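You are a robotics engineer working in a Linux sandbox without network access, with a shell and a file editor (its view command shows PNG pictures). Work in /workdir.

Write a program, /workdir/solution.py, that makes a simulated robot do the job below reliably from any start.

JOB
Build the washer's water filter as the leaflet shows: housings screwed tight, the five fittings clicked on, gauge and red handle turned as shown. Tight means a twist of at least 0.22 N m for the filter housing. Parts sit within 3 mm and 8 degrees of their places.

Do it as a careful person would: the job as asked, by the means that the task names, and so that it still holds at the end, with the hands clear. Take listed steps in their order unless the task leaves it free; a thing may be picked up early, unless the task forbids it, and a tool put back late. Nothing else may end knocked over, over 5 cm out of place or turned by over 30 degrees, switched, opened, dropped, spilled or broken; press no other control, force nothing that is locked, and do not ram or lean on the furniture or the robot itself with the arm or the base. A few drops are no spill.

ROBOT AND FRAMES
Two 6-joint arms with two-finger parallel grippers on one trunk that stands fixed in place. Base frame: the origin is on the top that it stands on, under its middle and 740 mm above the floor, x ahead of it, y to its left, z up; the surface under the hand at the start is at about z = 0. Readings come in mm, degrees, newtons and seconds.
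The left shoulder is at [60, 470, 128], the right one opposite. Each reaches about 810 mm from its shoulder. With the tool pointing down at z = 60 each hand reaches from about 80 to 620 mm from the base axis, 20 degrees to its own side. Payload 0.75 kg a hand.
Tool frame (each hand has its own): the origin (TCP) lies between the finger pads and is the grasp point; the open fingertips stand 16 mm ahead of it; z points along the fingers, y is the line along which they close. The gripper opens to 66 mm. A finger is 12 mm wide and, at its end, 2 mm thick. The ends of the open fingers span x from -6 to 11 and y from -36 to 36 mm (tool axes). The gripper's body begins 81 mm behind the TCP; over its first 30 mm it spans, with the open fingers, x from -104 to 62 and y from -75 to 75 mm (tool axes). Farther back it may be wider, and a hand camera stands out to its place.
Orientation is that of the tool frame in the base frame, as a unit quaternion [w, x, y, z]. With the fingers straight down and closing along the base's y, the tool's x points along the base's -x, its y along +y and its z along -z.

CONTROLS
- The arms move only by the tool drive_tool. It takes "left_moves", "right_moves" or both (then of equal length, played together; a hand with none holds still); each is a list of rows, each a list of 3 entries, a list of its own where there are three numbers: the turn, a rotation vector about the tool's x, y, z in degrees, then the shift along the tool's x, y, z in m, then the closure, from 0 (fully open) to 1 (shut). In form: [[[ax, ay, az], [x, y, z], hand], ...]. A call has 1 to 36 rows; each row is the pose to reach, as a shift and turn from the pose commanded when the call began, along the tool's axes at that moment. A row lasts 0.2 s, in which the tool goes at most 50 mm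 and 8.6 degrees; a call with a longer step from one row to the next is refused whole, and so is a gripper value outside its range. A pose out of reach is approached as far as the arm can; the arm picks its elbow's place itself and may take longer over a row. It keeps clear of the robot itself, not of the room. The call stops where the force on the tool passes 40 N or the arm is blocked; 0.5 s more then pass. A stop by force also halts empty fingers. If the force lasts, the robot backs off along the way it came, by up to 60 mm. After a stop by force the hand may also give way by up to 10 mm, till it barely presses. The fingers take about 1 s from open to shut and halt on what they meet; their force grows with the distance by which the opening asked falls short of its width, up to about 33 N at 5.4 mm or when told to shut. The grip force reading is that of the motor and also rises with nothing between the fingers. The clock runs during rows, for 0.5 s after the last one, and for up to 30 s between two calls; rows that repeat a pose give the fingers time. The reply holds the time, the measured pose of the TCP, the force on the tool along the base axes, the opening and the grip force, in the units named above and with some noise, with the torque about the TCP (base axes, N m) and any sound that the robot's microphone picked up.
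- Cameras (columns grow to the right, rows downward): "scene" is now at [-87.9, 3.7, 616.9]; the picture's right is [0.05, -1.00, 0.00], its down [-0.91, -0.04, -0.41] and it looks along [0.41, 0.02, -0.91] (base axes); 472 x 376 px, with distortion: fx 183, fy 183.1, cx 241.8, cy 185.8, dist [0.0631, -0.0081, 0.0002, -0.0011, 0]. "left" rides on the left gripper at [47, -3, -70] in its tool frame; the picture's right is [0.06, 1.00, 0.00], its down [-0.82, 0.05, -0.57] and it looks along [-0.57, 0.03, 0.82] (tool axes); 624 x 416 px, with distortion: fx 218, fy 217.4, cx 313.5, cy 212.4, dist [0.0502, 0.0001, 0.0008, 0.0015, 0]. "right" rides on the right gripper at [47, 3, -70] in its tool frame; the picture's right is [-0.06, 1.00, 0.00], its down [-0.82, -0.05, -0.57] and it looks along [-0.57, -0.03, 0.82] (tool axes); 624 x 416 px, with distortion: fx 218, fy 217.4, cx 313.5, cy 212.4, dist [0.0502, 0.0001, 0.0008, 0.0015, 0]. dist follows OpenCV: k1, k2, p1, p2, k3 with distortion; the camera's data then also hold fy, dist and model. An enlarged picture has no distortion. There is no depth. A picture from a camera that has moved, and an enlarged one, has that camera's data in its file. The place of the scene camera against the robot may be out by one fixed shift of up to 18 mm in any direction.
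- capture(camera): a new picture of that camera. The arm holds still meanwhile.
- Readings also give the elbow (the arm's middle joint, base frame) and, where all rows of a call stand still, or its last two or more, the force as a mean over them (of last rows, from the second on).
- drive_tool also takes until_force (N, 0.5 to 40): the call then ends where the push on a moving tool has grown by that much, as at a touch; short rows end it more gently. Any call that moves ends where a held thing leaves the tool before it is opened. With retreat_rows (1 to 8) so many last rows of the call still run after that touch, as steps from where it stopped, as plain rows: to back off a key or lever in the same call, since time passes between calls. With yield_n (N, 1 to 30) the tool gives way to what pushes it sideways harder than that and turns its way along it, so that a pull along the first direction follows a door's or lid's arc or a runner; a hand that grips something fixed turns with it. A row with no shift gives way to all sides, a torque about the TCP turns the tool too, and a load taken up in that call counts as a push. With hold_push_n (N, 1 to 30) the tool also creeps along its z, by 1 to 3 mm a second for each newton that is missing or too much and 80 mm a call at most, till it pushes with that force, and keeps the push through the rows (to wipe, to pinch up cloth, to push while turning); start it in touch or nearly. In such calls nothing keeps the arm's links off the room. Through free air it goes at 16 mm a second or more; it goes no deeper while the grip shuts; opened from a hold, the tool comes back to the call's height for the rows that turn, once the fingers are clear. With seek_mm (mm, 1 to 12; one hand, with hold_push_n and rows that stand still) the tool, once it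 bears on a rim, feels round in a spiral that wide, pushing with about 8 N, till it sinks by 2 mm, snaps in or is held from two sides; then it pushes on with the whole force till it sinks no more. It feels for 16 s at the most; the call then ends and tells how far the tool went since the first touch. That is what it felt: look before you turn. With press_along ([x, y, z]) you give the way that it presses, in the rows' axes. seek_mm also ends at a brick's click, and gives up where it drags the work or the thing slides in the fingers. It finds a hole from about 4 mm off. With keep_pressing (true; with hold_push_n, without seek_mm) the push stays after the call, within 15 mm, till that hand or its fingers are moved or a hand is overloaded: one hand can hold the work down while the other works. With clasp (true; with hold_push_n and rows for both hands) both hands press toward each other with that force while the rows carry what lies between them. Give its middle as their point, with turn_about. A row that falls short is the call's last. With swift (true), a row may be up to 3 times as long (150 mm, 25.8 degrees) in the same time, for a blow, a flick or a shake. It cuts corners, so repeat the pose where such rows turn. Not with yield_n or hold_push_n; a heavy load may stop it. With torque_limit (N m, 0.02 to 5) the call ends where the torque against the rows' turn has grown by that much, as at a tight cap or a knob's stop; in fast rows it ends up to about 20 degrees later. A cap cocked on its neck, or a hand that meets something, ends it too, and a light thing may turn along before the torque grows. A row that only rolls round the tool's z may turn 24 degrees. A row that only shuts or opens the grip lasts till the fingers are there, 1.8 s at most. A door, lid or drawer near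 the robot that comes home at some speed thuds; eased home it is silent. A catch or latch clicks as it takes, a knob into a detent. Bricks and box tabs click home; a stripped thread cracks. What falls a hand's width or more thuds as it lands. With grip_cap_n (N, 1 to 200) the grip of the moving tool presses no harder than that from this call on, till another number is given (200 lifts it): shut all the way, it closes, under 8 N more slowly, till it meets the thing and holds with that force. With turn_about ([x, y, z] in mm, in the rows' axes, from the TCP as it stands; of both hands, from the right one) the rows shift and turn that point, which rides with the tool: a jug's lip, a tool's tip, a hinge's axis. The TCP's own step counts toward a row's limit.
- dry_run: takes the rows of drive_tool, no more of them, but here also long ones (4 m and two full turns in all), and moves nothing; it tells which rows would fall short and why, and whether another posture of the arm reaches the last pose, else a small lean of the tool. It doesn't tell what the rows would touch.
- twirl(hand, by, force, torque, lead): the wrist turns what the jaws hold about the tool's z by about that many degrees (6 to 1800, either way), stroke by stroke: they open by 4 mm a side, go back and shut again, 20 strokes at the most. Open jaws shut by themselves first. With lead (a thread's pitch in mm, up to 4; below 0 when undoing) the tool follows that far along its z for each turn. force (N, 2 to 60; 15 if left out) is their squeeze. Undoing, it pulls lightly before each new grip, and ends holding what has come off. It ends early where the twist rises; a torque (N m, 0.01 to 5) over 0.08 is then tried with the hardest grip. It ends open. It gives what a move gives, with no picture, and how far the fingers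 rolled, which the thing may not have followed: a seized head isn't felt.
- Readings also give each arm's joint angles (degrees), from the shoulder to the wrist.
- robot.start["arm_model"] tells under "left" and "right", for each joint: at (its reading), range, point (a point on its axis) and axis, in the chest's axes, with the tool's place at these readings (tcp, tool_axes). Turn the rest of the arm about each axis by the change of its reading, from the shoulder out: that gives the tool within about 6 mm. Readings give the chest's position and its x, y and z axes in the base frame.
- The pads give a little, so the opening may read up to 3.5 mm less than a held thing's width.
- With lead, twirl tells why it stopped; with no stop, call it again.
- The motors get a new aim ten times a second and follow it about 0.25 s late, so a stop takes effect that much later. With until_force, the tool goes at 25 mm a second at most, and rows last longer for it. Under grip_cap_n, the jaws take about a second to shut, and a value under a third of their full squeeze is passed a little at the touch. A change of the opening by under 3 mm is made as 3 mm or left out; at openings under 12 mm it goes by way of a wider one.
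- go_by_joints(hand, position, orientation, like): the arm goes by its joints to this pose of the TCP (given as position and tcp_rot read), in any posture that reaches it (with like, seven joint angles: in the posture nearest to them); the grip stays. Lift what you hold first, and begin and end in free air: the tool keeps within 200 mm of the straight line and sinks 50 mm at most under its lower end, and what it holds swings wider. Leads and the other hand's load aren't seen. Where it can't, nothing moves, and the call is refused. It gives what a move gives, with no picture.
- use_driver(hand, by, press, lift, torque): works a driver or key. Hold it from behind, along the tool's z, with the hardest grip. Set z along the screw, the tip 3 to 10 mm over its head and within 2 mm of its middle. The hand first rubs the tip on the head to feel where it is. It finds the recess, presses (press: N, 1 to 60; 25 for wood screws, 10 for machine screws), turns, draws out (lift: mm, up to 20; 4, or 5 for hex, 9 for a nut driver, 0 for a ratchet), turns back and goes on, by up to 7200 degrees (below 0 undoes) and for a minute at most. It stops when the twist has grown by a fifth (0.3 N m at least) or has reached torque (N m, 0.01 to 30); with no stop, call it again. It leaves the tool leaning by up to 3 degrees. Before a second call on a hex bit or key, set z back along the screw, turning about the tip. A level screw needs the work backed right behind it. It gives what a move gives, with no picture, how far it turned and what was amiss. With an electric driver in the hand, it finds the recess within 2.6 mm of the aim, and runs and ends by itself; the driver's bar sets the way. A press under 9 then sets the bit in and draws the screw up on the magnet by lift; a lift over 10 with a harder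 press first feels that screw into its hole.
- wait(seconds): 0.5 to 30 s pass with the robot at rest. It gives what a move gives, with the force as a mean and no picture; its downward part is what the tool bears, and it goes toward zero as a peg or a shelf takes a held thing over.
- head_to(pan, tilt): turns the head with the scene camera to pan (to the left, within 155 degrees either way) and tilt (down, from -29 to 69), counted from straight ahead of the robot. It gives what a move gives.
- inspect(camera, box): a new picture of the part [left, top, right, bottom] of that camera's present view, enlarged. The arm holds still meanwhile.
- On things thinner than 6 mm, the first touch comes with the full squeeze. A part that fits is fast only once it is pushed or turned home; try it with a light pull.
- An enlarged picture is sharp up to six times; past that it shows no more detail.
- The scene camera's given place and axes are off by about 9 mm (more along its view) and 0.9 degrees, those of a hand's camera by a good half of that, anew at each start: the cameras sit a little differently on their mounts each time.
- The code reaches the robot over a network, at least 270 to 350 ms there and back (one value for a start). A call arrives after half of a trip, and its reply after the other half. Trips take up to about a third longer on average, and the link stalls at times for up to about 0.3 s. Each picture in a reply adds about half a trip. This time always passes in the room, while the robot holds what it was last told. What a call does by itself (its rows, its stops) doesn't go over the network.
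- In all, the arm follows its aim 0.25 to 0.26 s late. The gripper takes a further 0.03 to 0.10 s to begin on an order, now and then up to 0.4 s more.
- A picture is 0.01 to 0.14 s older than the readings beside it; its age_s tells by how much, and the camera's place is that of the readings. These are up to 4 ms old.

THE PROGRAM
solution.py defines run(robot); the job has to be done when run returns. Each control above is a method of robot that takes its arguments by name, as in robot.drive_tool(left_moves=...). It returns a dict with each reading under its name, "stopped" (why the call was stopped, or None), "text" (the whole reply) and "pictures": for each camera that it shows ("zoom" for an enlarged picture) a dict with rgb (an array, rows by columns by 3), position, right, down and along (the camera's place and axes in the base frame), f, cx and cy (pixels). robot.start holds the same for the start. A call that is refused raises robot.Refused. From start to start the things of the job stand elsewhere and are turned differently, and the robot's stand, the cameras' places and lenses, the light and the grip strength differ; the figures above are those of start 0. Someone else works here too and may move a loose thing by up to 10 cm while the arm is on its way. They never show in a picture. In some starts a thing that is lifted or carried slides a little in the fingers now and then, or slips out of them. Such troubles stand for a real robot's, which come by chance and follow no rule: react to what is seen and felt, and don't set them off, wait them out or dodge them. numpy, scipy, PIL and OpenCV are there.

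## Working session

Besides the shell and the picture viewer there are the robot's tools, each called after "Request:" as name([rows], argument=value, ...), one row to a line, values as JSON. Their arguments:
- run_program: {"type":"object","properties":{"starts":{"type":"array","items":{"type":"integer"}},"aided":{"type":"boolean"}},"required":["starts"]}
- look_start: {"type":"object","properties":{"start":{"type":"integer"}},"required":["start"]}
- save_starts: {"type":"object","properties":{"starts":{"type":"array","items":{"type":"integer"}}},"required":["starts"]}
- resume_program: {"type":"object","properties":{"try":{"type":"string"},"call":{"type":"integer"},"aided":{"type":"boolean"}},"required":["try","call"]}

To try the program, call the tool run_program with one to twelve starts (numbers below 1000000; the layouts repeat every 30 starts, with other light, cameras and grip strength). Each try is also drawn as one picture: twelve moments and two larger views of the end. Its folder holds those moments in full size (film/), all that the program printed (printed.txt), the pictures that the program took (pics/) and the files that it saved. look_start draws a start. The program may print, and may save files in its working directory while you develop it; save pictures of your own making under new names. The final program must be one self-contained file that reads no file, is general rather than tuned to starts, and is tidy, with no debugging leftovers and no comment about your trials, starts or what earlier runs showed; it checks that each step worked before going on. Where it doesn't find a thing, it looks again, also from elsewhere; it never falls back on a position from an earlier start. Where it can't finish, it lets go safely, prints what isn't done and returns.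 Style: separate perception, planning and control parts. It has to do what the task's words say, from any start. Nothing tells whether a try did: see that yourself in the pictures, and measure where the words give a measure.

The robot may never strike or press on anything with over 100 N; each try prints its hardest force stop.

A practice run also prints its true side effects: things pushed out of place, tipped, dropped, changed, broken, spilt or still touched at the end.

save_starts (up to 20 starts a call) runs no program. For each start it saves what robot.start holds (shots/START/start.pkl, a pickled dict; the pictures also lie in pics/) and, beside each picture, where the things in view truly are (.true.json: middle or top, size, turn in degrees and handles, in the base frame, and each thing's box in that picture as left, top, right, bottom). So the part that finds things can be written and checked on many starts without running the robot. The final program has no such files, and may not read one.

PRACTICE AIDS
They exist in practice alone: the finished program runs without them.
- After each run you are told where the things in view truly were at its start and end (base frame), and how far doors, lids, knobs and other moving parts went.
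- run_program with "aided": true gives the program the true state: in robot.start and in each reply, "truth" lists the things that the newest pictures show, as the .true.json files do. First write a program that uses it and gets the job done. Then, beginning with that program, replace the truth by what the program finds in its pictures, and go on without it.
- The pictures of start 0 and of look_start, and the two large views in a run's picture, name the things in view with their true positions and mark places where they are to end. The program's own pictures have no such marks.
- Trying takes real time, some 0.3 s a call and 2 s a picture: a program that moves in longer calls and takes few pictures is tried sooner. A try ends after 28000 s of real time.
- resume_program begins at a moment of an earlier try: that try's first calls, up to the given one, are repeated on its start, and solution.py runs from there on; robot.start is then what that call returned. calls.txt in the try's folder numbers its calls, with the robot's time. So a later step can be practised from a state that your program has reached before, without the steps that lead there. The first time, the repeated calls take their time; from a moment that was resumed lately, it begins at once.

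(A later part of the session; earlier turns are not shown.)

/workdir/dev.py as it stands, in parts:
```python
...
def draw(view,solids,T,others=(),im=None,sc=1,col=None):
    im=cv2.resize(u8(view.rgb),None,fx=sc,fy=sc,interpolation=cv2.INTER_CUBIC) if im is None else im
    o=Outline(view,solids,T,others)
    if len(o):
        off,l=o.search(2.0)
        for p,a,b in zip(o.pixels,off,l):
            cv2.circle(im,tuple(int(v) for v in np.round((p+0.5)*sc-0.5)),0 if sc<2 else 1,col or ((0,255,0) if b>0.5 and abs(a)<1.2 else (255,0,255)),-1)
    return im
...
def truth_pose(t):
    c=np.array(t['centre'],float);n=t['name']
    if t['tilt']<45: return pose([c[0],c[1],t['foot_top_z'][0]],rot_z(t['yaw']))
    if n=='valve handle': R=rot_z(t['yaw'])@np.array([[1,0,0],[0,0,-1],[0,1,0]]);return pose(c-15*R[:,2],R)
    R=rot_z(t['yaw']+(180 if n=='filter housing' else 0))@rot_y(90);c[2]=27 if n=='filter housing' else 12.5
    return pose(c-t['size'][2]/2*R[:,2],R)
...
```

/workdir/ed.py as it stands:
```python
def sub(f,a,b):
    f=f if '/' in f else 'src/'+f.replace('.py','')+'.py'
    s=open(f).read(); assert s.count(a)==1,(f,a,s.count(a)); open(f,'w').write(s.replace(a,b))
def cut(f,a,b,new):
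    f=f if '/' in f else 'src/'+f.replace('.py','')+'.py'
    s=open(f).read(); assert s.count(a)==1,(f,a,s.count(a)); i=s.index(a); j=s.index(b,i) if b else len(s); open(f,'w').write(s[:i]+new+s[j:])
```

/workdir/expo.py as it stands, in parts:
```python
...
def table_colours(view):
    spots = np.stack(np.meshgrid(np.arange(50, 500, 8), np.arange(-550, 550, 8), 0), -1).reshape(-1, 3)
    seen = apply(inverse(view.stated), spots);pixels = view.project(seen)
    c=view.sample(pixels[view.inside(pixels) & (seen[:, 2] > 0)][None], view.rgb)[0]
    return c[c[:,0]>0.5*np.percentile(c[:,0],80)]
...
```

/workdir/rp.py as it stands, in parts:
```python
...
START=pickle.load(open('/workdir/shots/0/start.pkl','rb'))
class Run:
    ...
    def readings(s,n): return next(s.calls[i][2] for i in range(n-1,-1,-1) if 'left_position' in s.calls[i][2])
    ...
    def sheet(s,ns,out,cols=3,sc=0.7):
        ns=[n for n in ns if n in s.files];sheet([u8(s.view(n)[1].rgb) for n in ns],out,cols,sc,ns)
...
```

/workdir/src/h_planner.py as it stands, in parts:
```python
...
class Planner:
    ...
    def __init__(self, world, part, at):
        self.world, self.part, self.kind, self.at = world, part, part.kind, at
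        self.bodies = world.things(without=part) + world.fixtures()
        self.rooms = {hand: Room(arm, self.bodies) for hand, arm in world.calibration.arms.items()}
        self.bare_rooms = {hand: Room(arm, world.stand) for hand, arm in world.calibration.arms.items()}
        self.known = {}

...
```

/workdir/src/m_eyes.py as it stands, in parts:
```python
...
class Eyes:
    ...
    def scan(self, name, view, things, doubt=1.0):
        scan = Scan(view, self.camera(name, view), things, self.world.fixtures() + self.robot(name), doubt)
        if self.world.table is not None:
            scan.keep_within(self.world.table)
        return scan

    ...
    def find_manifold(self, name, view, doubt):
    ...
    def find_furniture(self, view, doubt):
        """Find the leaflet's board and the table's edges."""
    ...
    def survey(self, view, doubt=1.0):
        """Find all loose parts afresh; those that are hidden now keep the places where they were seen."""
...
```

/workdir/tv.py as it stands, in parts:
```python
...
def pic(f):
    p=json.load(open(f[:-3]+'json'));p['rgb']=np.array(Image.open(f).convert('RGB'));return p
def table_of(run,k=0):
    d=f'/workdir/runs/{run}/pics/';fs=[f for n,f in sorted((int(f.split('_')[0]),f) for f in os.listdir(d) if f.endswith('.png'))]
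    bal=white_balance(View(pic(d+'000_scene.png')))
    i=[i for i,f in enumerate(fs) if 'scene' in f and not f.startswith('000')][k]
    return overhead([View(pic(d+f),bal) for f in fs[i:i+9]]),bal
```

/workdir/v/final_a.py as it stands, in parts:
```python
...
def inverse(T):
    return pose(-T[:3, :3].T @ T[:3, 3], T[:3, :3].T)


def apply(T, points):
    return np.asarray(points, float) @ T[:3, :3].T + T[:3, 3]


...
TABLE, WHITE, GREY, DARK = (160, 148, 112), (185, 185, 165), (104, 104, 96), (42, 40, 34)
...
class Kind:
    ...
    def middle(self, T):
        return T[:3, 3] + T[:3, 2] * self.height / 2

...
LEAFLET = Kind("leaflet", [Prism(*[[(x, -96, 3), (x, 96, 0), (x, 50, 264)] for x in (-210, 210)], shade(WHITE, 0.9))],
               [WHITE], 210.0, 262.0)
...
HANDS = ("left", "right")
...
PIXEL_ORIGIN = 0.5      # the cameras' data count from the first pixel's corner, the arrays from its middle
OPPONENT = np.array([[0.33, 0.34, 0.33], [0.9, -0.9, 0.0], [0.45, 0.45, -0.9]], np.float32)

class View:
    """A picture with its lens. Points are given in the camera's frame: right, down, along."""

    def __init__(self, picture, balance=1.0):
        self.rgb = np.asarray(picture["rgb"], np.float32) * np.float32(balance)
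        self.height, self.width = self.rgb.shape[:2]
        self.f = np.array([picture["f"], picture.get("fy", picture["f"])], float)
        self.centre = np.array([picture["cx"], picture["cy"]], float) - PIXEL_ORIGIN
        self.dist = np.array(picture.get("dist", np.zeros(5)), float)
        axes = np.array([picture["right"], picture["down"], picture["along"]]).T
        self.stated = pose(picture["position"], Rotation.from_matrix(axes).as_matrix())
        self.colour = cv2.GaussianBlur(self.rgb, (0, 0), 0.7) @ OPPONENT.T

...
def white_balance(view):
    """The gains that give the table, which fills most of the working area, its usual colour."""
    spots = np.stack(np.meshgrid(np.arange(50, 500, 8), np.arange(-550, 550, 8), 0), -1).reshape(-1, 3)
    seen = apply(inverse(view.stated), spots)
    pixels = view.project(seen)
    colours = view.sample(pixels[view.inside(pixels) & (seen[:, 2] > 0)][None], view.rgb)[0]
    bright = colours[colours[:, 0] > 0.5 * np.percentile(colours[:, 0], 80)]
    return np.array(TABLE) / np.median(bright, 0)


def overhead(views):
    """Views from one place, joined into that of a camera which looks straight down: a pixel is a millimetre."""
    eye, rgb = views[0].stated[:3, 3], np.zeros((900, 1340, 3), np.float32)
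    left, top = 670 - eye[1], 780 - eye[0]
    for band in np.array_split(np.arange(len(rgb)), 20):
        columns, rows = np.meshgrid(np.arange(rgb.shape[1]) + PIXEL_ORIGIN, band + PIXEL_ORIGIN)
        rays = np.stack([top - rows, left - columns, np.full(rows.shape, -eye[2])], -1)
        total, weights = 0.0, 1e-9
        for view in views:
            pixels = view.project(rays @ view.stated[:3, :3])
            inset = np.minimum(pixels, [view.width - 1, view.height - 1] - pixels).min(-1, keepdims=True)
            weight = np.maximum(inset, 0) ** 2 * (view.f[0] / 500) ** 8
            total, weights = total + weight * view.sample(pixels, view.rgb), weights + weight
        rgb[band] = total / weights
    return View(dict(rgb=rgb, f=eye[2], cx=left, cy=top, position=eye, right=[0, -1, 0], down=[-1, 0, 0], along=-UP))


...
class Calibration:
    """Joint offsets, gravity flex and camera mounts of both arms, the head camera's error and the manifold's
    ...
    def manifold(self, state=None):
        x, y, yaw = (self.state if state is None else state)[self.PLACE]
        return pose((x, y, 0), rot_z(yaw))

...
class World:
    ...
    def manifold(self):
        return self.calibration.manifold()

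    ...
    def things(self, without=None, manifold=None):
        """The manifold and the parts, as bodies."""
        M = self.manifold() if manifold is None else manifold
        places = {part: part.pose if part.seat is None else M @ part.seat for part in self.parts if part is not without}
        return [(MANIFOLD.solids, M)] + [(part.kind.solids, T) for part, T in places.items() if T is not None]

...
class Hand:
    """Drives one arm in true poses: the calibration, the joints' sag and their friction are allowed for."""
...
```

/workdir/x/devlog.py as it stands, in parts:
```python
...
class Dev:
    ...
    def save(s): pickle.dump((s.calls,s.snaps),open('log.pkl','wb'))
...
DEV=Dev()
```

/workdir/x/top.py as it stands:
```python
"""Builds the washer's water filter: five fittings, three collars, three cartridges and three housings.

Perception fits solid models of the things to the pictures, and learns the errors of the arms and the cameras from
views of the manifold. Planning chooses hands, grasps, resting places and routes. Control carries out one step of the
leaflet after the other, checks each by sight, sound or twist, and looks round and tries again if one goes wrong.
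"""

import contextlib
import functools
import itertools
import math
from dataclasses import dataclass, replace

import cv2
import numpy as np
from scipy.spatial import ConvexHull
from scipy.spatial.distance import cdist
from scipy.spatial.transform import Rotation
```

```bash
cd /workdir; cat src/k_drive.py src/c_models.py; cat tv.py expo.py
```

```text
# ======================================================================================
# Control: moving one hand accurately with soft, sticky joints
# ======================================================================================

JOINT_STIFFNESS = np.array([43.0, 265.0, 227.0, 10.0, 37.0, 12.0])      # N m per radian


def joint_sag(q):
    """How far beyond its command each joint hangs, in the middle of its friction band."""
    return gravity_load(q) * [0, 1.27, 0.35, 0.6, 0.4, 0]


def joint_friction(q):
    """Half the width of each joint's friction band."""
    return np.array([0.2, 0.35, 0.55, 0.12, 0.25, 0.3]) + np.abs(gravity_load(q)) * [0, 0.65, 0, 0, 0, 0]


class Halted(Trouble):
    """The robot ended a move early."""


class Link:
    """The connection to the robot, with its latest readings and the sounds heard."""

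    def __init__(self, robot):
        self.robot, self.readings, self.sounds = robot, robot.start, []

    def call(self, control, **arguments):
        try:
            reply = getattr(self.robot, control)(**arguments)
        except self.robot.Refused as refusal:
            raise Trouble(f"{control} was refused: {refusal}") from None
        if "left_position" in reply:
            self.readings = reply
        if reply.get("heard"):
            self.sounds.append(str(reply["heard"]))
        DEV.record(control, arguments, reply)  #D
        return reply


class Hand:
    """Drives one arm in true poses: the calibration, the joints' sag and their friction are allowed for."""

    def __init__(self, link, calibration, name):
        self.link, self.calibration, self.name = link, calibration, name
        self.arm = calibration.arms[name]
        self.command, self.opening, self.in_step = self.joints(), OPEN_WIDTH, False
        self.way, self.trim = np.zeros(6), np.zeros(6)

    def reading(self, key):
        return self.link.readings[f"{self.name}_{key}"]

    def joints(self):
        q = self.arm.joints(tool_reading(self.link.readings, self.name))
        return np.delete(self.reading("joint angles"), 2) if q is None else q

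    def pose(self):
        return self.calibration.true_tool(self.name, tool_reading(self.link.readings, self.name))

    def goal(self, T):
        q = self.calibration.read_joints(self.name, T)
        if self.arm.slack(q) < -6:
            raise Trouble("a pose is out of reach")
        return q

    def moves(self, steps):
        """The rows for steps [shift, turn] from the commanded pose, along the tool's axes."""
        closure = 1 - self.opening / OPEN_WIDTH
        return {self.name + "_moves": [[step[3:].tolist(), (step[:3] / 1000).tolist(), closure] for step in steps]}

    def reaches(self, T):
        """Ask the robot whether it would let the hand get to a pose and a little beyond."""
        q = self.calibration.read_joints(self.name, shifted(T, -3 * UP)) + [0, 0, 1, 0, 0, 0]
        path = [*np.linspace(self.command, high_posture(q), 17)[1:], *np.linspace(high_posture(q), q, 13)[1:]]
        steps = [np.zeros(6)]
        for q in path:
            step = difference(self.arm.tool(q), self.arm.tool(self.command))
            twin = step - np.concatenate([np.zeros(3), 360 * unit(step[3:])])
            steps.append(min(step, twin, key=lambda option: np.linalg.norm(option - steps[-1])))
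        return "fall short" not in self.link.call("dry_run", **self.moves(steps[1:]))["text"]

    def rows(self, steps, **options):
        reply = self.link.call("drive_tool", **self.moves(steps), **options)
        if reply["stopped"] or "out of reach" in reply["text"]:
            self.command, self.in_step = self.joints(), False
            raise Halted(reply["stopped"] or "a pose was out of reach")

    def send(self, corners, stride=35.0, turn=8.0):
        """Play joint commands from the present one through the corners, in steps that fit into rows."""
        commands = [self.command]
        for corner in corners:
            count = 1
            while True:
                line = np.linspace(commands[-1], corner, count + 1)
                poses = [self.arm.tool(q) for q in line]
                moves = np.array([difference(b, a) for a, b in zip(poses, poses[1:])]).reshape(-1, 2, 3)
                excess = (np.linalg.norm(moves, axis=2) / [stride, turn]).max()
                if excess <= 1:
                    break
                count = max(count + 1, int(count * excess))
            commands += list(line[1:])
        size = min(36, int(165 / turn))
        for first in range(1, len(commands), size):
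            chunk, origin = commands[first:first + size], self.arm.tool(self.command)
            self.rows([difference(self.arm.tool(q), origin) for q in chunk])
            self.command = chunk[-1]

    def resync(self):
        """Make the robot's commanded pose known again; the hand must be in free air."""
        command = self.joints() - joint_sag(self.joints())
        T = self.arm.tool(command)
        x, y, z, w = Rotation.from_matrix(T[:3, :3]).as_quat()
        self.link.call("go_by_joints", hand=self.name, position=T[:3, 3].tolist(), orientation=[w, x, y, z],
                       like=np.insert(command, 2, 0.0).tolist())
        self.command, self.in_step = command, True

    def aim(self, q):
        """The command that holds the joints at q, each at the point of moving on in its way."""
        return q - joint_sag(q) + self.way * joint_friction(q) + self.trim

    def head_for(self, travel):
        self.way, self.trim = np.sign(travel) * (np.abs(travel) > 0.1), np.zeros(6)

    def follow(self, corners):
        """Pass through corners in joint space, pausing at each so that it isn't cut."""
        commands = []
        for before, q in zip([self.joints()] + corners, corners):
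            self.head_for(q - before)
            commands += [self.aim(before), self.aim(q), self.aim(q)]
        self.send(commands[:-1])
        if corners and np.abs(self.joints() - corners[-1]).max() > 4:
            self.in_step = False
            raise Trouble("the arm did not arrive")

    def line(self, T, stride=12.0):
        """Go straight to a pose nearby."""
        start = self.pose()
        step = difference(T, start)
        shares = np.linspace(0, 1, 2 + int(np.linalg.norm(step[:3]) / stride))
        path = [self.goal(nudged(start, share * step)) for share in shares]
        commands = []
        for before, q in zip(path, path[1:]):
            self.head_for((q - before) * len(path))
            commands += [self.aim(q)] if commands else [self.aim(before), self.aim(q)]
        self.send(commands)

    def settle(self, T, onward, tolerance=0.7):
        """Come to rest just at T, each joint arriving in the way in which it goes on towards the onward pose."""
        goal = self.goal(T)
        travel = (self.goal(onward) - goal) / np.linalg.norm((onward - T)[:3, 3])
        self.way, self.trim = np.where(travel < 0, -1.0, 1.0), np.zeros(6)
        run_up = self.way * np.maximum(5 * np.abs(travel), [0.3, 0.4, 0.5, 0.5, 0.5, 0.7])
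        for _ in range(5):
            end = self.aim(goal)
            back = end - run_up - 2 * self.way * joint_friction(goal)
            self.send([back, back, end - run_up, end - run_up / 2, end])
            miss = goal - self.joints()
            error = (self.pose() - T)[:3, 3]
            DEV.note("      settle", error, miss)  #D
            if np.linalg.norm(error * [1, 1, 0.3]) < tolerance and np.abs(miss).max() < 1.0:
                break
            self.trim += 0.5 * np.clip(miss, -1.5, 1.5)

    def advance(self, T, push=0.0, stride=3.0):
        """Go on from where the hand settled, pressing down with so many newtons where it is held up."""
        q = self.goal(T)
        torques = np.degrees(self.arm.jacobian(q)[2]) * -push / 1000
        self.send([self.aim(q) + np.degrees(torques / JOINT_STIFFNESS)], stride)

    def grip(self, opening):
        self.opening = opening
        self.send([self.command])
        return self.reading("width")

    def withdraw(self, opening, offset):
        """Stop pressing, set the fingers and move away."""
        if self.in_step:
            self.head_for(np.zeros(6))
            self.send([self.aim(self.joints())])
        if opening != self.opening:
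            self.grip(opening)
        if self.in_step:
            self.line(shifted(self.pose(), offset))
        else:
            self.back_off(np.linalg.norm(offset))

    def vertical(self, height):
        up = self.pose()[:3, :3].T @ UP
        return [np.concatenate([up * z, np.zeros(3)]) for z in np.linspace(0, height, 2 + int(abs(height) / 12))[1:]]

    def back_off(self, height):
        """Rise without knowing the commanded pose."""
        with contextlib.suppress(Halted):
            self.rows(self.vertical(height))
        self.resync()

    def touch_down(self):
        """Go straight down until something is touched."""
        self.in_step = False
        with contextlib.suppress(Halted):
            self.rows(self.vertical(-min(self.pose()[2, 3], 400)), until_force=8)
# ======================================================================================
# Models of the things (z runs from a part's mouth to its top) and of the robot
# ======================================================================================

TABLE, WHITE, GREY, DARK = (160, 148, 112), (185, 185, 165), (104, 104, 96), (42, 40, 34)
BLUE, NAVY, CLEAR, GREEN = (41, 74, 126), (42, 66, 98), (88, 93, 82), (42, 84, 43)
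ORANGE, RED, RUBBER = (178, 93, 30), (141, 43, 33), (97, 52, 36)
YELLOW, BRASS, BLACK = (113, 96, 43), (115, 82, 20), (34, 34, 30)

PLATE_TOP, DISC_TOP, PEG_TOP, CUP_TOP, PIN_TOP = 34.0, 38.5, 50.7, 55.7, 68.0
PEGS = [(x, -36.0) for x in (-138.0, -66.0, 0.0, 66.0, 138.0)]
CUPS = [(x, 28.0) for x in (-88.0, 0.0, 88.0)]
THREAD_TOP, THREAD_TURN = 50.5, 1080.0
OPEN_WIDTH, FINGERTIP = 66.0, 16.0


def shade(colour, share):
    return tuple(share * c for c in colour)


def manifold_solids():
    solids = [box((-164.6, 164.6), (-63.7, 63.7), (0.0, PLATE_TOP - 2), (122, 116, 92), WHITE, weight=0.3)]
    for at, floor in zip(CUPS, ((95, 85, 40), (30, 30, 27), (28, 55, 28))):
        solids += [Tube(22.0, PLATE_TOP - 2, CUP_TOP, shade(WHITE, 0.9), WHITE, 18.4, (75, 72, 58), at),
                   Tube(18.4, PLATE_TOP, PLATE_TOP + 1, floor, at=at, weight=0),
                   Tube(6.1, PLATE_TOP, PIN_TOP - 2, (97, 97, 87), (130, 130, 122), at=at)]
    for at, disc in zip(PEGS, (BLUE, RED, BLACK, (125, 125, 118), ORANGE)):
        solids += [Tube(10.95, PLATE_TOP, DISC_TOP, disc, shade(disc, 1.15), at=at),
                   Tube(5.9, DISC_TOP, PEG_TOP, BRASS, shade(BRASS, 1.25), at=at)]
    return solids


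def coupling_solids(colour):
    return [Tube(12.5, 0, 20.4, colour, colour, 6.2, shade(colour, 0.35)), Tube(10.5, 20.4, 22.3, colour),
            Tube(7.85, 22.3, 39.6, GREY), Tube(6.0, 39.6, 41.8, GREY, GREY, 4.2, BLACK), Tube(8.6, 31.5, 33.6, BLACK)]


def handle_solids():
    half = [(21.8, 18.0), (23.6, 19.8), (23.6, 28.2), (21.8, 30.0)]
    profile = half + [(-x, z) for x, z in reversed(half)]
    return [Tube(11.8, 0, 20, RED, shade(RED, 0.8), 6.6, shade(RED, 0.35)),
            Prism(*[[(x, y, z) for x, z in profile] for y in (-4.0, 4.0)], RED)]


def cartridge_solids(colour):
    return [Tube(17.5, 0, 4, shade(WHITE, 0.5), WHITE, 6.6, BLACK), Tube(17.4, 4, 88, colour, BLACK),
            Tube(17.5, 88, 92, shade(WHITE, 0.75), WHITE, 6.6, BLACK)]


@dataclass(frozen=True, eq=False)
class Kind:
    """A sort of thing: how it looks, how it is gripped from above and how it goes home."""
    name: str
    solids: list
    keys: list              # the colours by which it is looked for
    radius: float
    height: float
    grip: float = 0.0       # the TCP's height over the mouth
    width: float = 0.0      # between the fingers
    entry: float = 0.0      # the mouth's height where it first meets its seat
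    home: float = 0.0       # the mouth's height when it is home
    press: float = 0.0      # the opening with which the fingertips press on its top

    def skin(self):
        return skin(self.solids, 7)

    def middle(self, T):
        return T[:3, 3] + T[:3, 2] * self.height / 2

    def lowest(self, T):
        return apply(T, self.skin)[:, 2].min()


def coupling(name, colour):
    return Kind(name + " coupling", coupling_solids(colour), [colour], 12.5, 41.8,
                grip=21.0, width=25.0, entry=PEG_TOP, home=DISC_TOP, press=8.0)


def cartridge(name, colour):
    return Kind(name + " cartridge", cartridge_solids(colour), [colour], 17.5, 92.0,
                grip=80.0, width=35.0, entry=PIN_TOP, home=PLATE_TOP + 1, press=22.0)


MANIFOLD = Kind("manifold", manifold_solids(), [WHITE], 165.0, PIN_TOP)
LEAFLET = Kind("leaflet", [Prism(*[[(x, -96, 3), (x, 96, 0), (x, 50, 264)] for x in (-210, 210)], shade(WHITE, 0.9))],
               [WHITE], 210.0, 262.0)
INLET, OUTLET = coupling("inlet", BLUE), coupling("outlet", ORANGE)
HANDLE = Kind("valve handle", handle_solids(), [RED], 12.0, 30.0, grip=23.0, width=24.0, entry=PEG_TOP, home=DISC_TOP)
CAP = Kind("bleed cap", [Tube(10.5, 0, 14, BLACK, shade(BLACK, 1.4), 6.2, shade(BLACK, 0.3)),
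                         Tube(10.5, 14, 18.7, BLACK, shade(BLACK, 1.4))],
           [DARK], 10.5, 18.7, grip=20.0, width=21.0, entry=PEG_TOP, home=DISC_TOP)
GAUGE = Kind("pressure gauge", [Tube(12.3, 0, 19.2, shade(BRASS, 0.8), BRASS, 6.2, shade(BRASS, 0.3)),
                                Tube(20.5, 19.2, 34.2, (105, 98, 75), (125, 122, 105)),
                                Tube(18.9, 33.2, 34.3, shade(WHITE, 1.08))],
             [WHITE, BRASS], 20.5, 34.3, grip=34.0, width=41.0, entry=PEG_TOP, home=DISC_TOP)
COLLAR = Kind("collar", [Tube(27.0, 0, 8.7, shade(RUBBER, 0.6), RUBBER, 22.9, shade(RUBBER, 0.55))],
              [shade(RUBBER, 0.8)], 27.0, 8.7, grip=20.0, width=4.0, entry=CUP_TOP, home=PLATE_TOP, press=48.0)
SEDIMENT, CARBON, RESIN = cartridge("sediment", YELLOW), cartridge("carbon", BLACK), cartridge("resin", GREEN)
HOUSING = Kind("housing", [Tube(27.0, 0, 15.8, NAVY, NAVY, 23.7, shade(NAVY, 0.7)),
                           Tube(26.0, 15.8, 70.1, CLEAR, bore=24.0),
                           Tube(27.0, 70.1, 89.3, NAVY), Tube(24.5, 89.3, 92.0, NAVY)],
               [NAVY], 27.0, 92.0, grip=86.0, width=54.0, entry=PLATE_TOP + 93, home=PLATE_TOP + 9)
FITTINGS, CARTRIDGES = (INLET, HANDLE, CAP, GAUGE, OUTLET), (SEDIMENT, CARBON, RESIN)
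HEADED = (HANDLE, GAUGE)        # the parts that have to be turned as the leaflet shows


def finger_solids(opening):
    solids = []
    for side in (1, -1):
        ends = []
        for (x0, x1), (inner, outer), z in (((-1.4, 8.65), (0.0, 1.6), FINGERTIP), ((-25.2, 22.2), (6.5, 31.8), -52.0)):
            y0, y1 = side * (opening / 2 + inner), side * (opening / 2 + outer)
            ends.append([(x0, y0, z), (x1, y0, z), (x1, y1, z), (x0, y1, z)])
        solids.append(Prism(*ends, DARK))
    return solids


def gripper_solids(opening):
    """The fingers, their carriages, the rail, the hand camera and the bracket behind it."""
    inner, outer = opening / 2 + 6.5, opening / 2 + 32
    carriages = [box((-25, 22), ys, (-81, -52), DARK) for ys in ((inner, outer), (-outer, -inner))]
    rail = [box((x, x + 30), (-75, 75), (-111, -81), DARK) for x in (-30, 0)]
    return finger_solids(opening) + carriages + rail + [box((40, 62), (-13, 13), (-90, -66), DARK),
                                                        box((-118, -60), (-23, 23), (-157, -100), DARK)]


def rod(start, end, radius):
    """A dark round bar between two points, as a body."""
    way = np.subtract(end, start)
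    return [Tube(radius, 0, np.linalg.norm(way), DARK)], pose(start, turn_onto(UP, way + [1e-3, 0, 0]))


def stand_bodies(shoulders):
    """The camera's pole and the feet of the arms."""
    foot = [Tube(50, 0, 50, GREY), box((-36, 36), (-36, 36), (50, 64), DARK), Tube(35, 64, 130, DARK)]
    bodies = [(foot, np.eye(4)), rod((0, 0, 125), (-160, 0, 580), 27)]
    for x, y, z in shoulders:
        bodies += [rod((x, y, 0), (x, y, 22), 112), rod((x, y, 0), (x, y, z + 30), 75),
                   ([box((-220, -60), (-65, 65), (0, 80), DARK)], pose((x, y, 0)))]
    return bodies


def arm_bodies(arm, q, opening):
    elbow, wrist, T = arm.chain(q)
    return [rod(arm.shoulder, elbow, 65), rod(elbow, wrist, 55), rod(wrist, apply(T, (0, 0, -111)), 42),
            (gripper_solids(opening), T)]
# the table view of any run, rebuilt from its first scene + zoom pictures
from rp import *
def pic(f):
    p=json.load(open(f[:-3]+'json'));p['rgb']=np.array(Image.open(f).convert('RGB'));return p
def table_of(run,k=0):
    d=f'/workdir/runs/{run}/pics/';fs=[f for n,f in sorted((int(f.split('_')[0]),f) for f in os.listdir(d) if f.endswith('.png'))]
    bal=white_balance(View(pic(d+'000_scene.png')))
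    i=[i for i,f in enumerate(fs) if 'scene' in f and not f.startswith('000')][k]
    return overhead([View(pic(d+f),bal) for f in fs[i:i+9]]),bal
from tv import *
def table_colours(view):
    spots = np.stack(np.meshgrid(np.arange(50, 500, 8), np.arange(-550, 550, 8), 0), -1).reshape(-1, 3)
    seen = apply(inverse(view.stated), spots);pixels = view.project(seen)
    c=view.sample(pixels[view.inside(pixels) & (seen[:, 2] > 0)][None], view.rgb)[0]
    return c[c[:,0]>0.5*np.percentile(c[:,0],80)]
if __name__=='__main__':
    dirs={}
    for d in sorted(glob.glob('runs/02*_start*')): dirs[int(d.split('start')[1])]=d
    for d in glob.glob('shots/*'): dirs.setdefault(int(d.split('/')[1]),d)
    rows={c:[] for c in('scene','left','right')}
    for s,d in sorted(dirs.items()):
        for c in rows:
            k=table_colours(View(pic(f'{d}/pics/000_{c}.png')));rows[c].append((s,np.median(k,0).round(),(k>=250).mean(0).round(2)))
    print(len(dirs))
    for c,r in rows.items():
        print(c,'R pct',np.percentile([x[1][0] for x in r],[0,5,25,50,75,90,95,100]))
        r=sorted(r,key=lambda x:-x[1].sum())
        for x in r[:14 if c=='scene' else 4]+r[-2:]: print('   ',*x)
```

View /workdir/v/a.png

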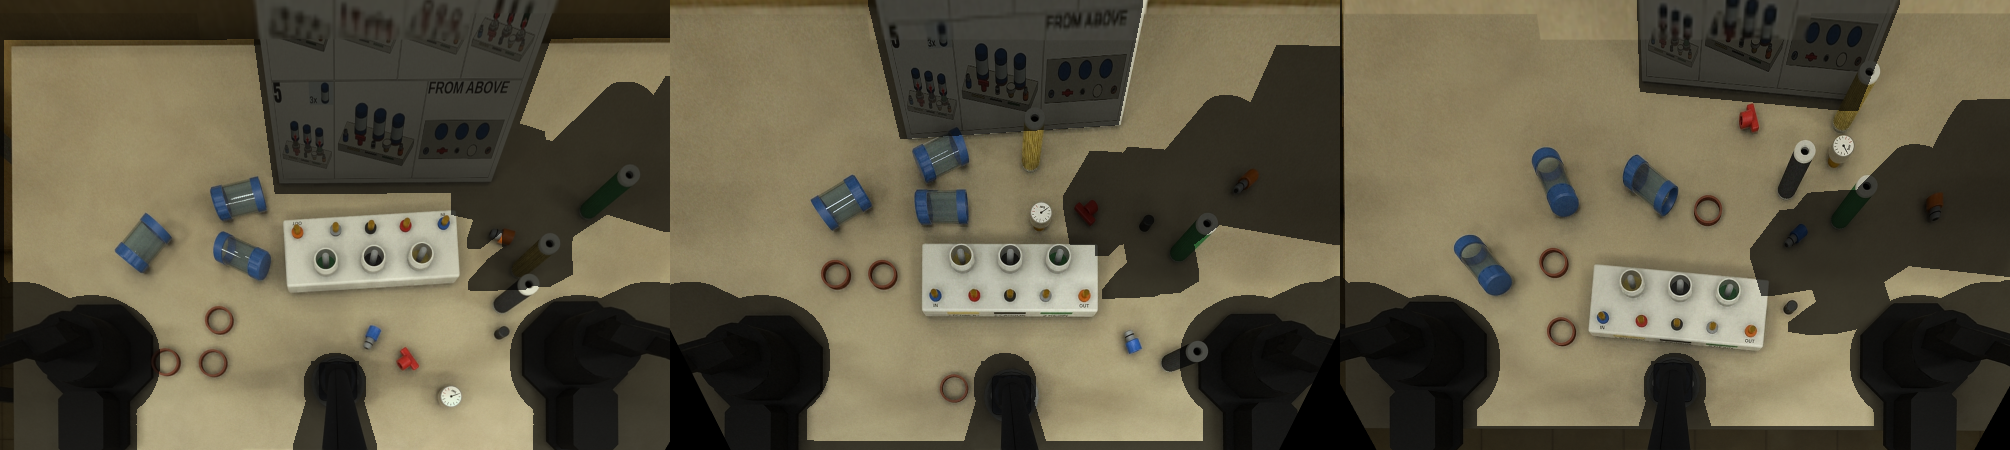

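```bash
cd /workdir; cat rp.py; cat dev.py | head -30; cat build.sh; ls x; ls runs | tail -30
```

```text
# replay helper: R=Run('017_start0'); R.view(n) -> (name, View, calibration, readings)
from dev import *
import os,re
from PIL import Image
START=pickle.load(open('/workdir/shots/0/start.pkl','rb'))
class Run:
    def __init__(s,name):
        s.d='/workdir/runs/'+name;s.calls,s.snaps=pickle.load(open(s.d+'/log.pkl','rb'))
        fs=sorted((int(f.split('_')[0]),f) for f in os.listdir(s.d+'/pics') if f.endswith('.png') and not f.startswith('000'))
        ns=[i+1 for i,c in enumerate(s.calls) if c[3] is not None]
        s.files=dict(zip(ns,[f for _,f in fs[-len(ns):]]));s.first=s.snaps[min(s.snaps)]
    def snap(s,n): return s.snaps[max([k for k in s.snaps if k<=n] or [min(s.snaps)])]
    def cal(s,n):
        C=Calibration(START);C.nominal=s.first['nominal'];C.state=s.calls[n-1][3].copy();C.covariance=s.snap(n)['cov'].copy();return C
    def readings(s,n): return next(s.calls[i][2] for i in range(n-1,-1,-1) if 'left_position' in s.calls[i][2])
    def view(s,n):
        f=s.d+'/pics/'+s.files[n];p=json.load(open(f[:-3]+'json'));p['rgb']=np.array(Image.open(f).convert('RGB'))
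        name=s.calls[n-1][1]['camera'];return name,View(p,s.first['balance'][name])
    def eyes(s,n):
        C=s.cal(n);W=World(C,lambda *a:True);S=s.snap(n);W.leaflet=S['leaflet'];W.table=S.get('table')
        for p,(a,b,*_) in zip(W.parts,S['parts']): p.pose,p.seat=a,b
        class L: readings=s.readings(n)
        L.robot=type('R',(),dict(start=START))
        E=Eyes(L,W,{h:Hand(L,C,h) for h in HANDS});E.balance=s.first['balance']
        E.view=lambda name,box=None: s.view(n)[1]
        return E
    def truth(s,n): return {t['name']:t for t in s.calls[n-1][2].get('truth',[])}
    def sheet(s,ns,out,cols=3,sc=0.7):
        ns=[n for n in ns if n in s.files];sheet([u8(s.view(n)[1].rgb) for n in ns],out,cols,sc,ns)
DEV.note=lambda *a: print(*a)
import contextlib, functools, itertools, math, pickle, glob, json, time, sys
from dataclasses import dataclass, field, replace
import numpy as np, cv2
from scipy.spatial import ConvexHull
from scipy.spatial.transform import Rotation
from scipy.spatial.distance import cdist
from scipy.optimize import least_squares
from sheet import sheet
np.set_printoptions(suppress=True,precision=2,linewidth=200)
PIXEL_ORIGIN=0.5
exec(open("/workdir/x/devlog.py").read())
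for f in sorted(glob.glob('/workdir/src/[a-y]_*.py')): exec(compile(open(f).read(),f,'exec'))
def draw(view,solids,T,others=(),im=None,sc=1,col=None):
    im=cv2.resize(u8(view.rgb),None,fx=sc,fy=sc,interpolation=cv2.INTER_CUBIC) if im is None else im
    o=Outline(view,solids,T,others)
    if len(o):
        off,l=o.search(2.0)
        for p,a,b in zip(o.pixels,off,l):
            cv2.circle(im,tuple(int(v) for v in np.round((p+0.5)*sc-0.5)),0 if sc<2 else 1,col or ((0,255,0) if b>0.5 and abs(a)<1.2 else (255,0,255)),-1)
    return im
def tread(r,h):
    q=r[h+'_tcp_rot'];return pose(r[h+'_position'],Rotation.from_quat([q[1],q[2],q[3],q[0]]).as_matrix())
KIND={'filter manifold':MANIFOLD,'sealing collar':COLLAR,'filter housing':HOUSING,'valve handle':HANDLE,'bleed cap':CAP,'pressure gauge':GAUGE,'inlet coupling':INLET,'outlet coupling':OUTLET,
 'sediment cartridge':SEDIMENT,'carbon cartridge':CARBON,'resin cartridge':RESIN,'filter leaflet':LEAFLET}
def u8(a): return np.clip(a,0,255).astype(np.uint8)
def truth_pose(t):
    c=np.array(t['centre'],float);n=t['name']
    if t['tilt']<45: return pose([c[0],c[1],t['foot_top_z'][0]],rot_z(t['yaw']))
    if n=='valve handle': R=rot_z(t['yaw'])@np.array([[1,0,0],[0,0,-1],[0,1,0]]);return pose(c-15*R[:,2],R)
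    R=rot_z(t['yaw']+(180 if n=='filter housing' else 0))@rot_y(90);c[2]=27 if n=='filter housing' else 12.5
#!/bin/bash
# ./build.sh [final | extra-file]
cd /workdir
F=$(for n in a_geometry b_solids c_models e_kinematics d_edges e_sightings f_finder m_eyes g_world h_planner k_drive p_job; do echo src/$n.py; done)
if [ "$1" = final ]; then (cat x/top.py; for f in $F; do printf '\n\n'; grep -v '#D$' $f; done) > solution.py
else (cat x/top.py x/devlog.py; for f in $F; do printf '\n\n'; cat $f; done; cat ${1:-x/devrun.py}) > solution.py; fi
python3 -m py_compile solution.py && wc -l solution.py
base.py
common.py
devlog.py
devrun.py
e1.py
e10.py
e11.py
e12.py
e2.py
e3.py
e4.py
e5.py
e6.py
e7.py
e8.py
e9.py
head.py
leaf.py
reachtest.py
rig.py
top.py
024_start46
024_start47
024_start49
024_start60
024_start61
024_start62
024_start63
025_start20
025_start21
025_start22
025_start23
025_start24
025_start25
025_start26
025_start27
025_start28
025_start29
026_start25
027_start25
027_start50
027_start51
027_start52
027_start53
027_start54
027_start55
027_start56
027_start57
027_start58
027_start59
027_start64
```

```bash
cd /workdir; cat > t11.py <<'E'
from expo import *
d='runs/027_start52/pics/'
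for c in ('scene','left','right'):
    v=View(pic(d+f'000_{c}.png'));k=table_colours(v);print(c,np.percentile(k,[5,25,50,75,95],axis=0),white_balance(v))
t,bal=table_of('027_start52')
raw=t.rgb/bal
Image.fromarray(u8(raw)).save('v/a.png')
E
python3 t11.py; python3 expo.py 2>&1 | head -24
```

```text
scene [[203.5  188.13 149.8 ]
 [253.72 252.68 197.15]
 [254.61 254.36 223.9 ]
 [255.   254.97 243.39]
 [255.   255.   254.88]] [0.63 0.58 0.5 ]
left [[126.26 111.87  79.5 ]
 [160.   143.64 104.  ]
 [179.44 162.06 118.13]
 [194.61 176.12 130.55]
 [224.01 208.19 175.75]] [0.89 0.91 0.95]
right [[133.13 114.97  84.39]
 [167.16 150.04 109.33]
 [179.78 162.14 119.68]
 [189.88 171.49 127.72]
 [198.19 179.21 137.  ]] [0.89 0.91 0.94]
165
scene R pct [102.  127.2 139.  148.  160.  176.6 186.4 255. ]
    52 [255. 254. 224.] [0.88 0.79 0.19]
    1060 [203. 175. 127.] [0.05 0.01 0.  ]
    1076 [195. 172. 133.] [0.01 0.   0.  ]
    17 [194. 170. 124.] [0.01 0.   0.  ]
    1099 [181. 168. 138.] [0. 0. 0.]
    1025 [199. 166. 117.] [0.04 0.   0.  ]
    32 [193. 167. 118.] [0.01 0.   0.  ]
    1066 [184. 168. 126.] [0. 0. 0.]
    24 [187. 165. 123.] [0.01 0.   0.  ]
    1001 [187. 163. 121.] [0. 0. 0.]
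    1038 [181. 163. 125.] [0. 0. 0.]
    14 [183. 159. 120.] [0. 0. 0.]
    1061 [187. 160. 111.] [0. 0. 0.]
    43 [170. 159. 126.] [0. 0. 0.]
    1089 [117. 100.  71.] [0. 0. 0.]
    1007 [102. 100.  80.] [0. 0. 0.]
left R pct [117.  125.4 139.  150.  161.  171.  180.  206. ]
    42 [206. 184. 144.] [0.06 0.03 0.  ]
    22 [204. 178. 140.] [0.01 0.   0.  ]
    1 [201. 173. 126.] [0.02 0.   0.  ]
    1088 [192. 174. 133.] [0.08 0.04 0.  ]
    1085 [119. 107.  79.] [0. 0. 0.]
```

View /workdir/v/a.png

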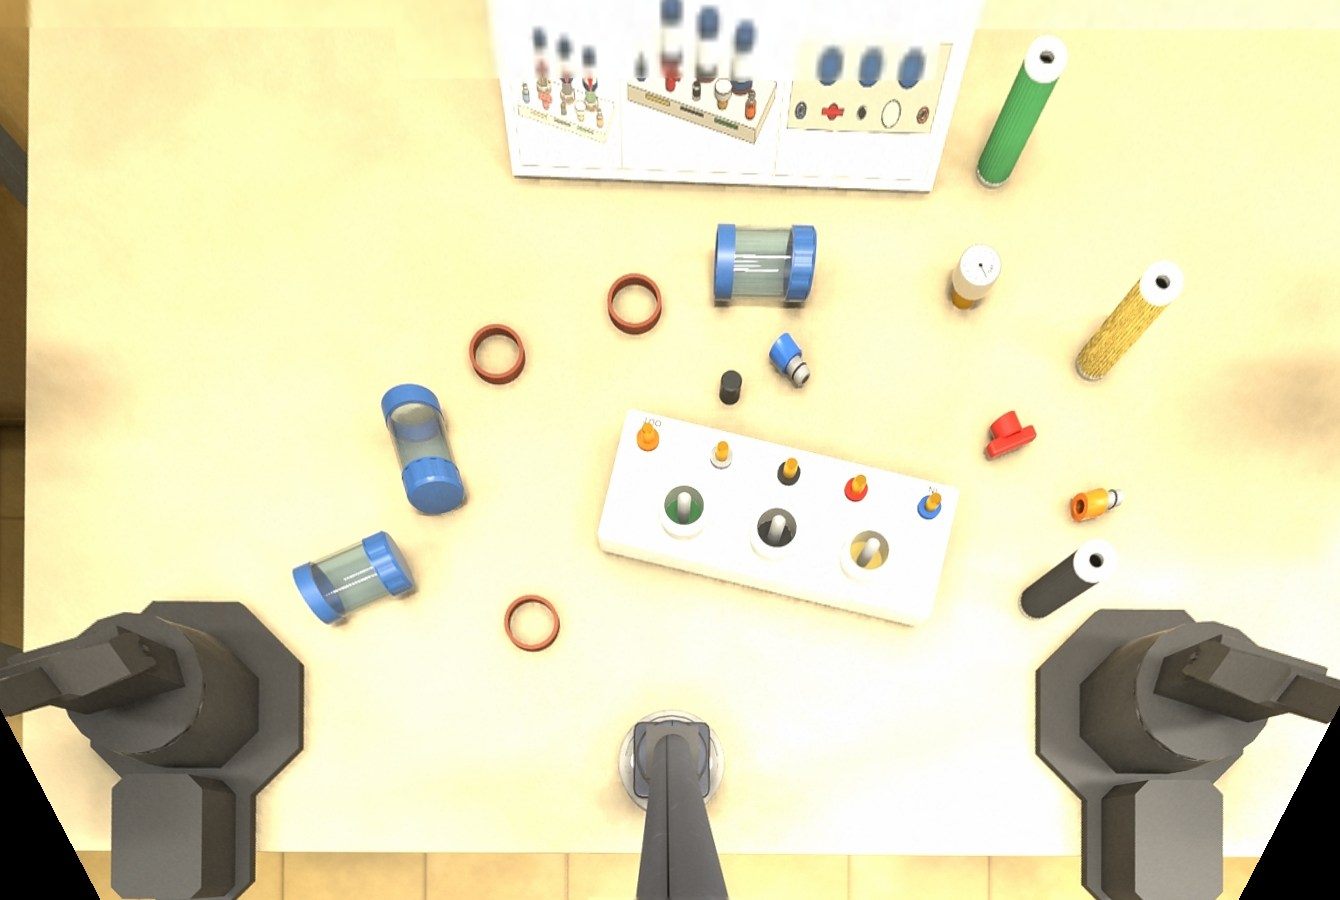

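```bash
cd /workdir; cp -r src src_b027; cat ed.py; cat t4.py; cat x/devlog.py | head -70
```

```text
def sub(f,a,b):
    f=f if '/' in f else 'src/'+f.replace('.py','')+'.py'
    s=open(f).read(); assert s.count(a)==1,(f,a,s.count(a)); open(f,'w').write(s.replace(a,b))
def cut(f,a,b,new):
    f=f if '/' in f else 'src/'+f.replace('.py','')+'.py'
    s=open(f).read(); assert s.count(a)==1,(f,a,s.count(a)); i=s.index(a); j=s.index(b,i) if b else len(s); open(f,'w').write(s[:i]+new+s[j:])
from dev import *
def survey(n,show=False):
    p,t,r=load16(n);g=white_balance(View(p[0]));m=overhead([View(q,g) for q in p[:9]])
    robot=stand_bodies([(60,470,128),(60,-470,128)])+[rod((60,s*470,128),(-30,s*450,430),60) for s in(1,-1)]
    t0=time.time();S=Scan(m,m.stated,[],robot,4);im=u8(m.rgb).copy();out=[]
    for k in(MANIFOLD,LEAFLET):
        F=S.search(k,lambda s:0,2);f=F[0];tt=[x for x in t if KIND[x['name']] is k][0]
        if k is LEAFLET: foot=S.ground(S.pixel(apply(f.pose,[0,-96,3])),3);f.pose=pose(foot-rot_z(heading(f.pose[:,0]))@[0,-96,3],rot_z(heading(f.pose[:,0])));print(n,'leaflet',round(f.score,2),(truth_pose(t[0])@inverse(out[0])@f.pose)[:3,3]-truth_pose(tt)[:3,3],round(wrap(heading(f.pose[:,0])-tt['yaw']),1))
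        if 0:print(n,k.name,[(round(f.area),round(float(f.share),2),round(f.score,2)) for f in F[:3]],(f.pose[:3,3]-truth_pose(tt)[:3,3]),round(wrap(heading(f.pose[:,0])-tt['yaw']),1))
        draw(m,k.solids,inverse(m.stated)@f.pose,im=im);out.append(f.pose)
        S.explain([(k.solids,f.pose)])
    M=truth_pose(t[0]);f=fit_body(m,MANIFOLD.solids,inverse(m.stated)@out[0],spread(3,0.7));cam=M@inverse(f.pose)
    S=Scan(m,cam,[(MANIFOLD.solids,M)],robot+[(LEAFLET.solids,cam@inverse(m.stated)@out[1])])
    S.keep_to_table()
    for k in(SEDIMENT,CARBON,RESIN,HOUSING,HOUSING,HOUSING,COLLAR,COLLAR,COLLAR,GAUGE,HANDLE,OUTLET,INLET,CAP):
        F=S.search(k,lambda s:0,3)
        if not F: print('   ',k.name,'NONE');continue
        f=F[0];T=min((truth_pose(x) for x in t if KIND[x['name']] is k),key=lambda T:np.linalg.norm(k.middle(T)-k.middle(f.pose)))
        e=k.middle(f.pose)-k.middle(T);a=angle_between(T[:3,2],f.pose[:3,2]);bad=np.linalg.norm(e)>8 or a>10
        rest=[(round(g.area),round(float(g.share),2),round(g.score,2)) for g in F[1:] if np.linalg.norm(k.middle(g.pose)-k.middle(f.pose))>40][:1] if k not in(HOUSING,COLLAR) else ''
        if bad or show or f.share<0.4 or f.score<0.5 or rest and rest[0][0]*rest[0][2]>0.15*f.merit(): print('   ',k.name,'BAD' if bad else '',(round(f.area),round(float(f.share),2),round(f.score,2)),e,round(a),rest)
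        if show:
            for g in F[1:]: draw(m,k.solids,inverse(cam)@g.pose,im=im,col=(255,0,0)) if np.linalg.norm(k.middle(g.pose)-k.middle(f.pose))>40 and k not in(HOUSING,COLLAR) else 0
        if 0:
            y=dial_yaw(m,inverse(cam)@f.pose);print('    dial',y if y is None else wrap(y+heading(f.pose[:,0])-heading(T[:,0])))
        draw(m,k.solids,inverse(cam)@f.pose,im=im);S.explain([(k.solids,f.pose)])
    print('   time',round(time.time()-t0,1))
    sheet([im,np.dstack([u8(cv2.resize(S.strange,None,fx=2,fy=2)*255)]*3)],'v/a.png',1)
for n in sys.argv[1:]: survey(int(n),len(sys.argv)==2)
import pickle, time, traceback
np.set_printoptions(suppress=True, precision=2, linewidth=220)
class Dev:
    def __init__(s): s.out=None;s.calls=[];s.truth=[];s.b=None;s.n=0;s.snaps={};s.real={};s.t=time.time();s.cpu=time.process_time();s.said=set()
    def attach(s,b): s.b=b;s.out=open('log.txt','w');s.truth=list(b.link.robot.start.get('truth') or []);s.all={};s.mani=None;s.keep(s.truth)
    def keep(s,truth):
        for t in truth:
            if t['name']=='filter manifold': s.mani=t
    def note(s,*a):
        if s.out: print('%4d'%s.n,*a,file=s.out,flush=True)
        if s.b and isinstance(a[0],str) and a[0].startswith(('==',' move')): s.snap()
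    def snap(s,a_save=False):
        b=s.b;C=b.calibration
        s.snaps[s.n]=dict(state=C.state.copy(),cov=C.covariance.copy(),parts=[(p.pose,p.seat,{k:v for k,v in vars(p).items() if k!='kind'}) for p in b.world.parts],table=b.world.table,leaflet=b.world.leaflet,hands={h:(H.command.copy(),H.opening) for h,H in b.hands.items()},readings={k:v for k,v in b.link.readings.items() if k not in('pictures','truth')},balance=b.eyes.balance,nominal=C.nominal)
        if a_save: s.save()
    def save(s): pickle.dump((s.calls,s.snaps),open('log.pkl','wb'))
    def record(s,c,k,r):
        s.n+=1;now=time.time();cpu=time.process_time();s.real[c]=s.real.get(c,0)+now-s.t-(cpu-s.cpu);s.real['cpu']=s.real.get('cpu',0)+cpu-s.cpu;s.t,s.cpu=now,cpu
        if r.get('truth') and r.get('pictures') and s.snaps: s.moved(r['truth'])
        if r.get('truth') and r.get('pictures'): s.truth=r['truth'];s.keep(s.truth)
        s.calls.append((c,{a:b for a,b in k.items() if 'moves' not in a},{a:b for a,b in r.items() if a not in('pictures','text')},s.b.calibration.state.copy() if s.b and r.get('pictures') else None))
        if r.get('stopped') or r.get('heard'): s.note('   !!',c,r.get('stopped'),r.get('heard'))
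        if c!='dry_run' and 'out of reach' in r['text']: s.note('   !! SHORT',c,r['text'][r['text'].find('(row'):][:120])
    def moved(s,truth):
        W=s.b.world;M=W.manifold()
        known=[(p.kind,p.kind.middle(p.pose if p.seat is None else M@p.seat)) for p in W.parts if p.pose is not None or p.seat is not None]+[(MANIFOLD,M[:3,3])]
        if s.b.hold: known.append((s.b.hold.part.kind,s.b.hold.part.kind.middle(s.b.hold.pose())))
        for t in truth:
            d=min([np.linalg.norm((m-t['centre'])[:2]) for k,m in known if k.name.split()[0] in t['name'] and k.name.split()[-1] in t['name']]+[999])
            key=(t['name'],*(np.array(t['centre'])//8))
            if d>22 and 'leaflet' not in t['name'] and key not in s.said: s.said.add(key);s.note('   MOVED',t['name'],t['centre'],'tilt',t['tilt'],'by',round(d))
    def named(s,kind): return [t for t in s.truth if kind.name.split()[0] in t['name'] and kind.name.split()[-1] in t['name']]
    def error(s,kind,T):
        m=kind.middle(T);c=s.named(kind)
        if not c: return ''
        t=min(c,key=lambda t:np.linalg.norm(m-t['centre']));return 'err %s tilt %s/%d'%((m-t['centre']).round(1),t['tilt'],angle_between(T[:3,2],UP))
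    def found(s,part,f):
        if not s.snaps or part.kind in s.b.world.lost_at or askew(part.pose) or f.score<0.5: s.note('    found',part.kind.name,posture_of(part.pose),part.kind.middle(part.pose).round(),round(f.area),round(float(f.share),2),round(f.score,2),s.error(part.kind,part.pose))
    def seated(s,part):
        c=s.named(part.kind)
        if not c or not s.mani: return ''
        M=inverse(pose((*s.mani['centre'][:2],0),rot_z(s.mani['yaw'])));t=min(c,key=lambda t:np.linalg.norm(apply(M,t['centre'])[:2]-part.seat[:2,3]))
        return 'TRUE xy %s z %s yaw %d tilt %d mani %s %s'%((apply(M,t['centre'])[:2]-part.seat[:2,3]).round(1),t['foot_top_z'],wrap(t['yaw']-s.mani['yaw']),t['tilt'],s.mani['centre'][:2],s.mani['yaw'])
    def status(s,H,tag): s.note(tag,'F',H.reading('wrist_force'),'Tz',H.reading('wrist_torque')[2],'w',H.reading('width'),H.reading('gripper_force'))
DEV=Dev()
```

```bash
cd /workdir; python3 - <<'E'
from ed import *
sub('d_edges','''        self.rgb = np.asarray(picture["rgb"], np.float32) * np.float32(balance)
''','''        self.rgb = np.asarray(picture["rgb"], np.float32) if balance is None else balanced(picture["rgb"], balance)
''')
sub('d_edges','def __init__(self, picture, balance=1.0):','def __init__(self, picture, balance=None):')
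cut('d_edges','''    return np.array(TABLE) / np.median(bright, 0)''','def overhead','''    level, unclipped = np.median(bright, 0), bright[bright.max(1) < CLIPPED]
    if level.max() > CLIPPED and len(unclipped):
        level = level[2] * np.median(unclipped / (unclipped[:, 2:] + 1), 0)
    return np.array(TABLE) / level


def balanced(raw, balance):
    """The colours after the white balance; channels in which the table is overexposed are filled in from the others."""
    rgb, clipped = np.asarray(raw, np.float32) * np.float32(balance), np.asarray(raw) > CLIPPED - 5
    light = np.where(clipped & [True, True, False], 1.2, rgb / TABLE).min(-1, keepdims=True)
    return np.maximum(rgb, clipped * light * TABLE).astype(np.float32)


''')
sub('d_edges','''OPPONENT = np''','''CLIPPED = 245
OPPONENT = np''')
E
cat > t11.py <<'E'
# survey regression: python3 t11.py RUN...
from tv import *
def first_survey(run,show=False):
    R=Run(run);t,bal=table_of(run)
    n=[i+1 for i,c in enumerate(R.calls) if c[0]=='capture'][0]
    st=dict(START);C=Calibration(START);C.nominal=R.first['nominal']
    W=World(C,lambda *a:True)
    class L: readings=R.readings(n)
    L.robot=type('R',(),dict(start=START))
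    E=Eyes(L,W,{h:Hand(L,C,h) for h in HANDS})
    DEV.note=lambda *a:None
    ok=E.find_manifold('scene',t,4.0);E.find_furniture(t,4.0);t0=time.time();E.survey(t,3.0);dt=time.time()-t0
    truth={}
    for c in R.calls[n-1:n+8]:
        for x in c[2].get('truth') or []: truth[x['name'],tuple(x['centre'])]=x
    truth=list(truth.values());M=[x for x in truth if 'manifold' in x['name']][0]
    fix=truth_pose(M)@inverse(W.manifold());out=[]
    for p in W.parts:
        if p.pose is None: out.append(p.kind.name+' NONE');continue
        m=apply(fix,p.kind.middle(p.pose));d=min(np.linalg.norm((m-x['centre'])[:2]) for x in truth if KIND[x['name']] is p.kind)
        if d>14: out.append(f'{p.kind.name} {d:.0f}')
    Lf=[x for x in truth if 'leaflet' in x['name']]
    print(run,ok,bal,'leaflet',None if W.leaflet is None or not Lf else ((fix@W.leaflet)[:2,3]-Lf[0]['centre'][:2]).round(),out,round(dt,1))
    if show:
        S=E.scan('scene',t,W.things());im=u8(t.rgb).copy()
        for s,T in W.things()+[(LEAFLET.solids,W.leaflet)]: draw(t,s,inverse(S.camera)@T,im=im)
        sheet([im,np.dstack([u8(cv2.resize(S.strange*(0.4+0.6*S.open),None,fx=2,fy=2)*255)]*3)],'v/a.png',2,0.7)
if __name__=='__main__':
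    for r in sys.argv[1:]: first_survey(r,len(sys.argv)==2)
E
python3 t11.py 027_start52
```

```text
027_start52 False [0.54 0.53 0.5 ] leaflet None ['inlet coupling 391', 'valve handle 578', 'bleed cap 323', 'pressure gauge NONE', 'outlet coupling NONE', 'collar 212', 'collar 218', 'collar 59', 'sediment cartridge 720', 'carbon cartridge NONE', 'resin cartridge 752', 'housing 187', 'housing 107', 'housing 240'] 6.6Traceback (most recent call last):
  File "/workdir/t11.py", line 29, in <module>
    for r in sys.argv[1:]: first_survey(r,len(sys.argv)==2)
                           ~~~~~~~~~~~~^^^^^^^^^^^^^^^^^^^^
  File "/workdir/t11.py", line 26, in first_survey
    for s,T in W.things()+[(LEAFLET.solids,W.leaflet)]: draw(t,s,inverse(S.camera)@T,im=im)
                                                                 ~~~~~~~~~~~~~~~~~^~
ValueError: matmul: Input operand 1 does not have enough dimensions (has 0, gufunc core with signature (n?,k),(k,m?)->(n?,m?) requires 1)
```

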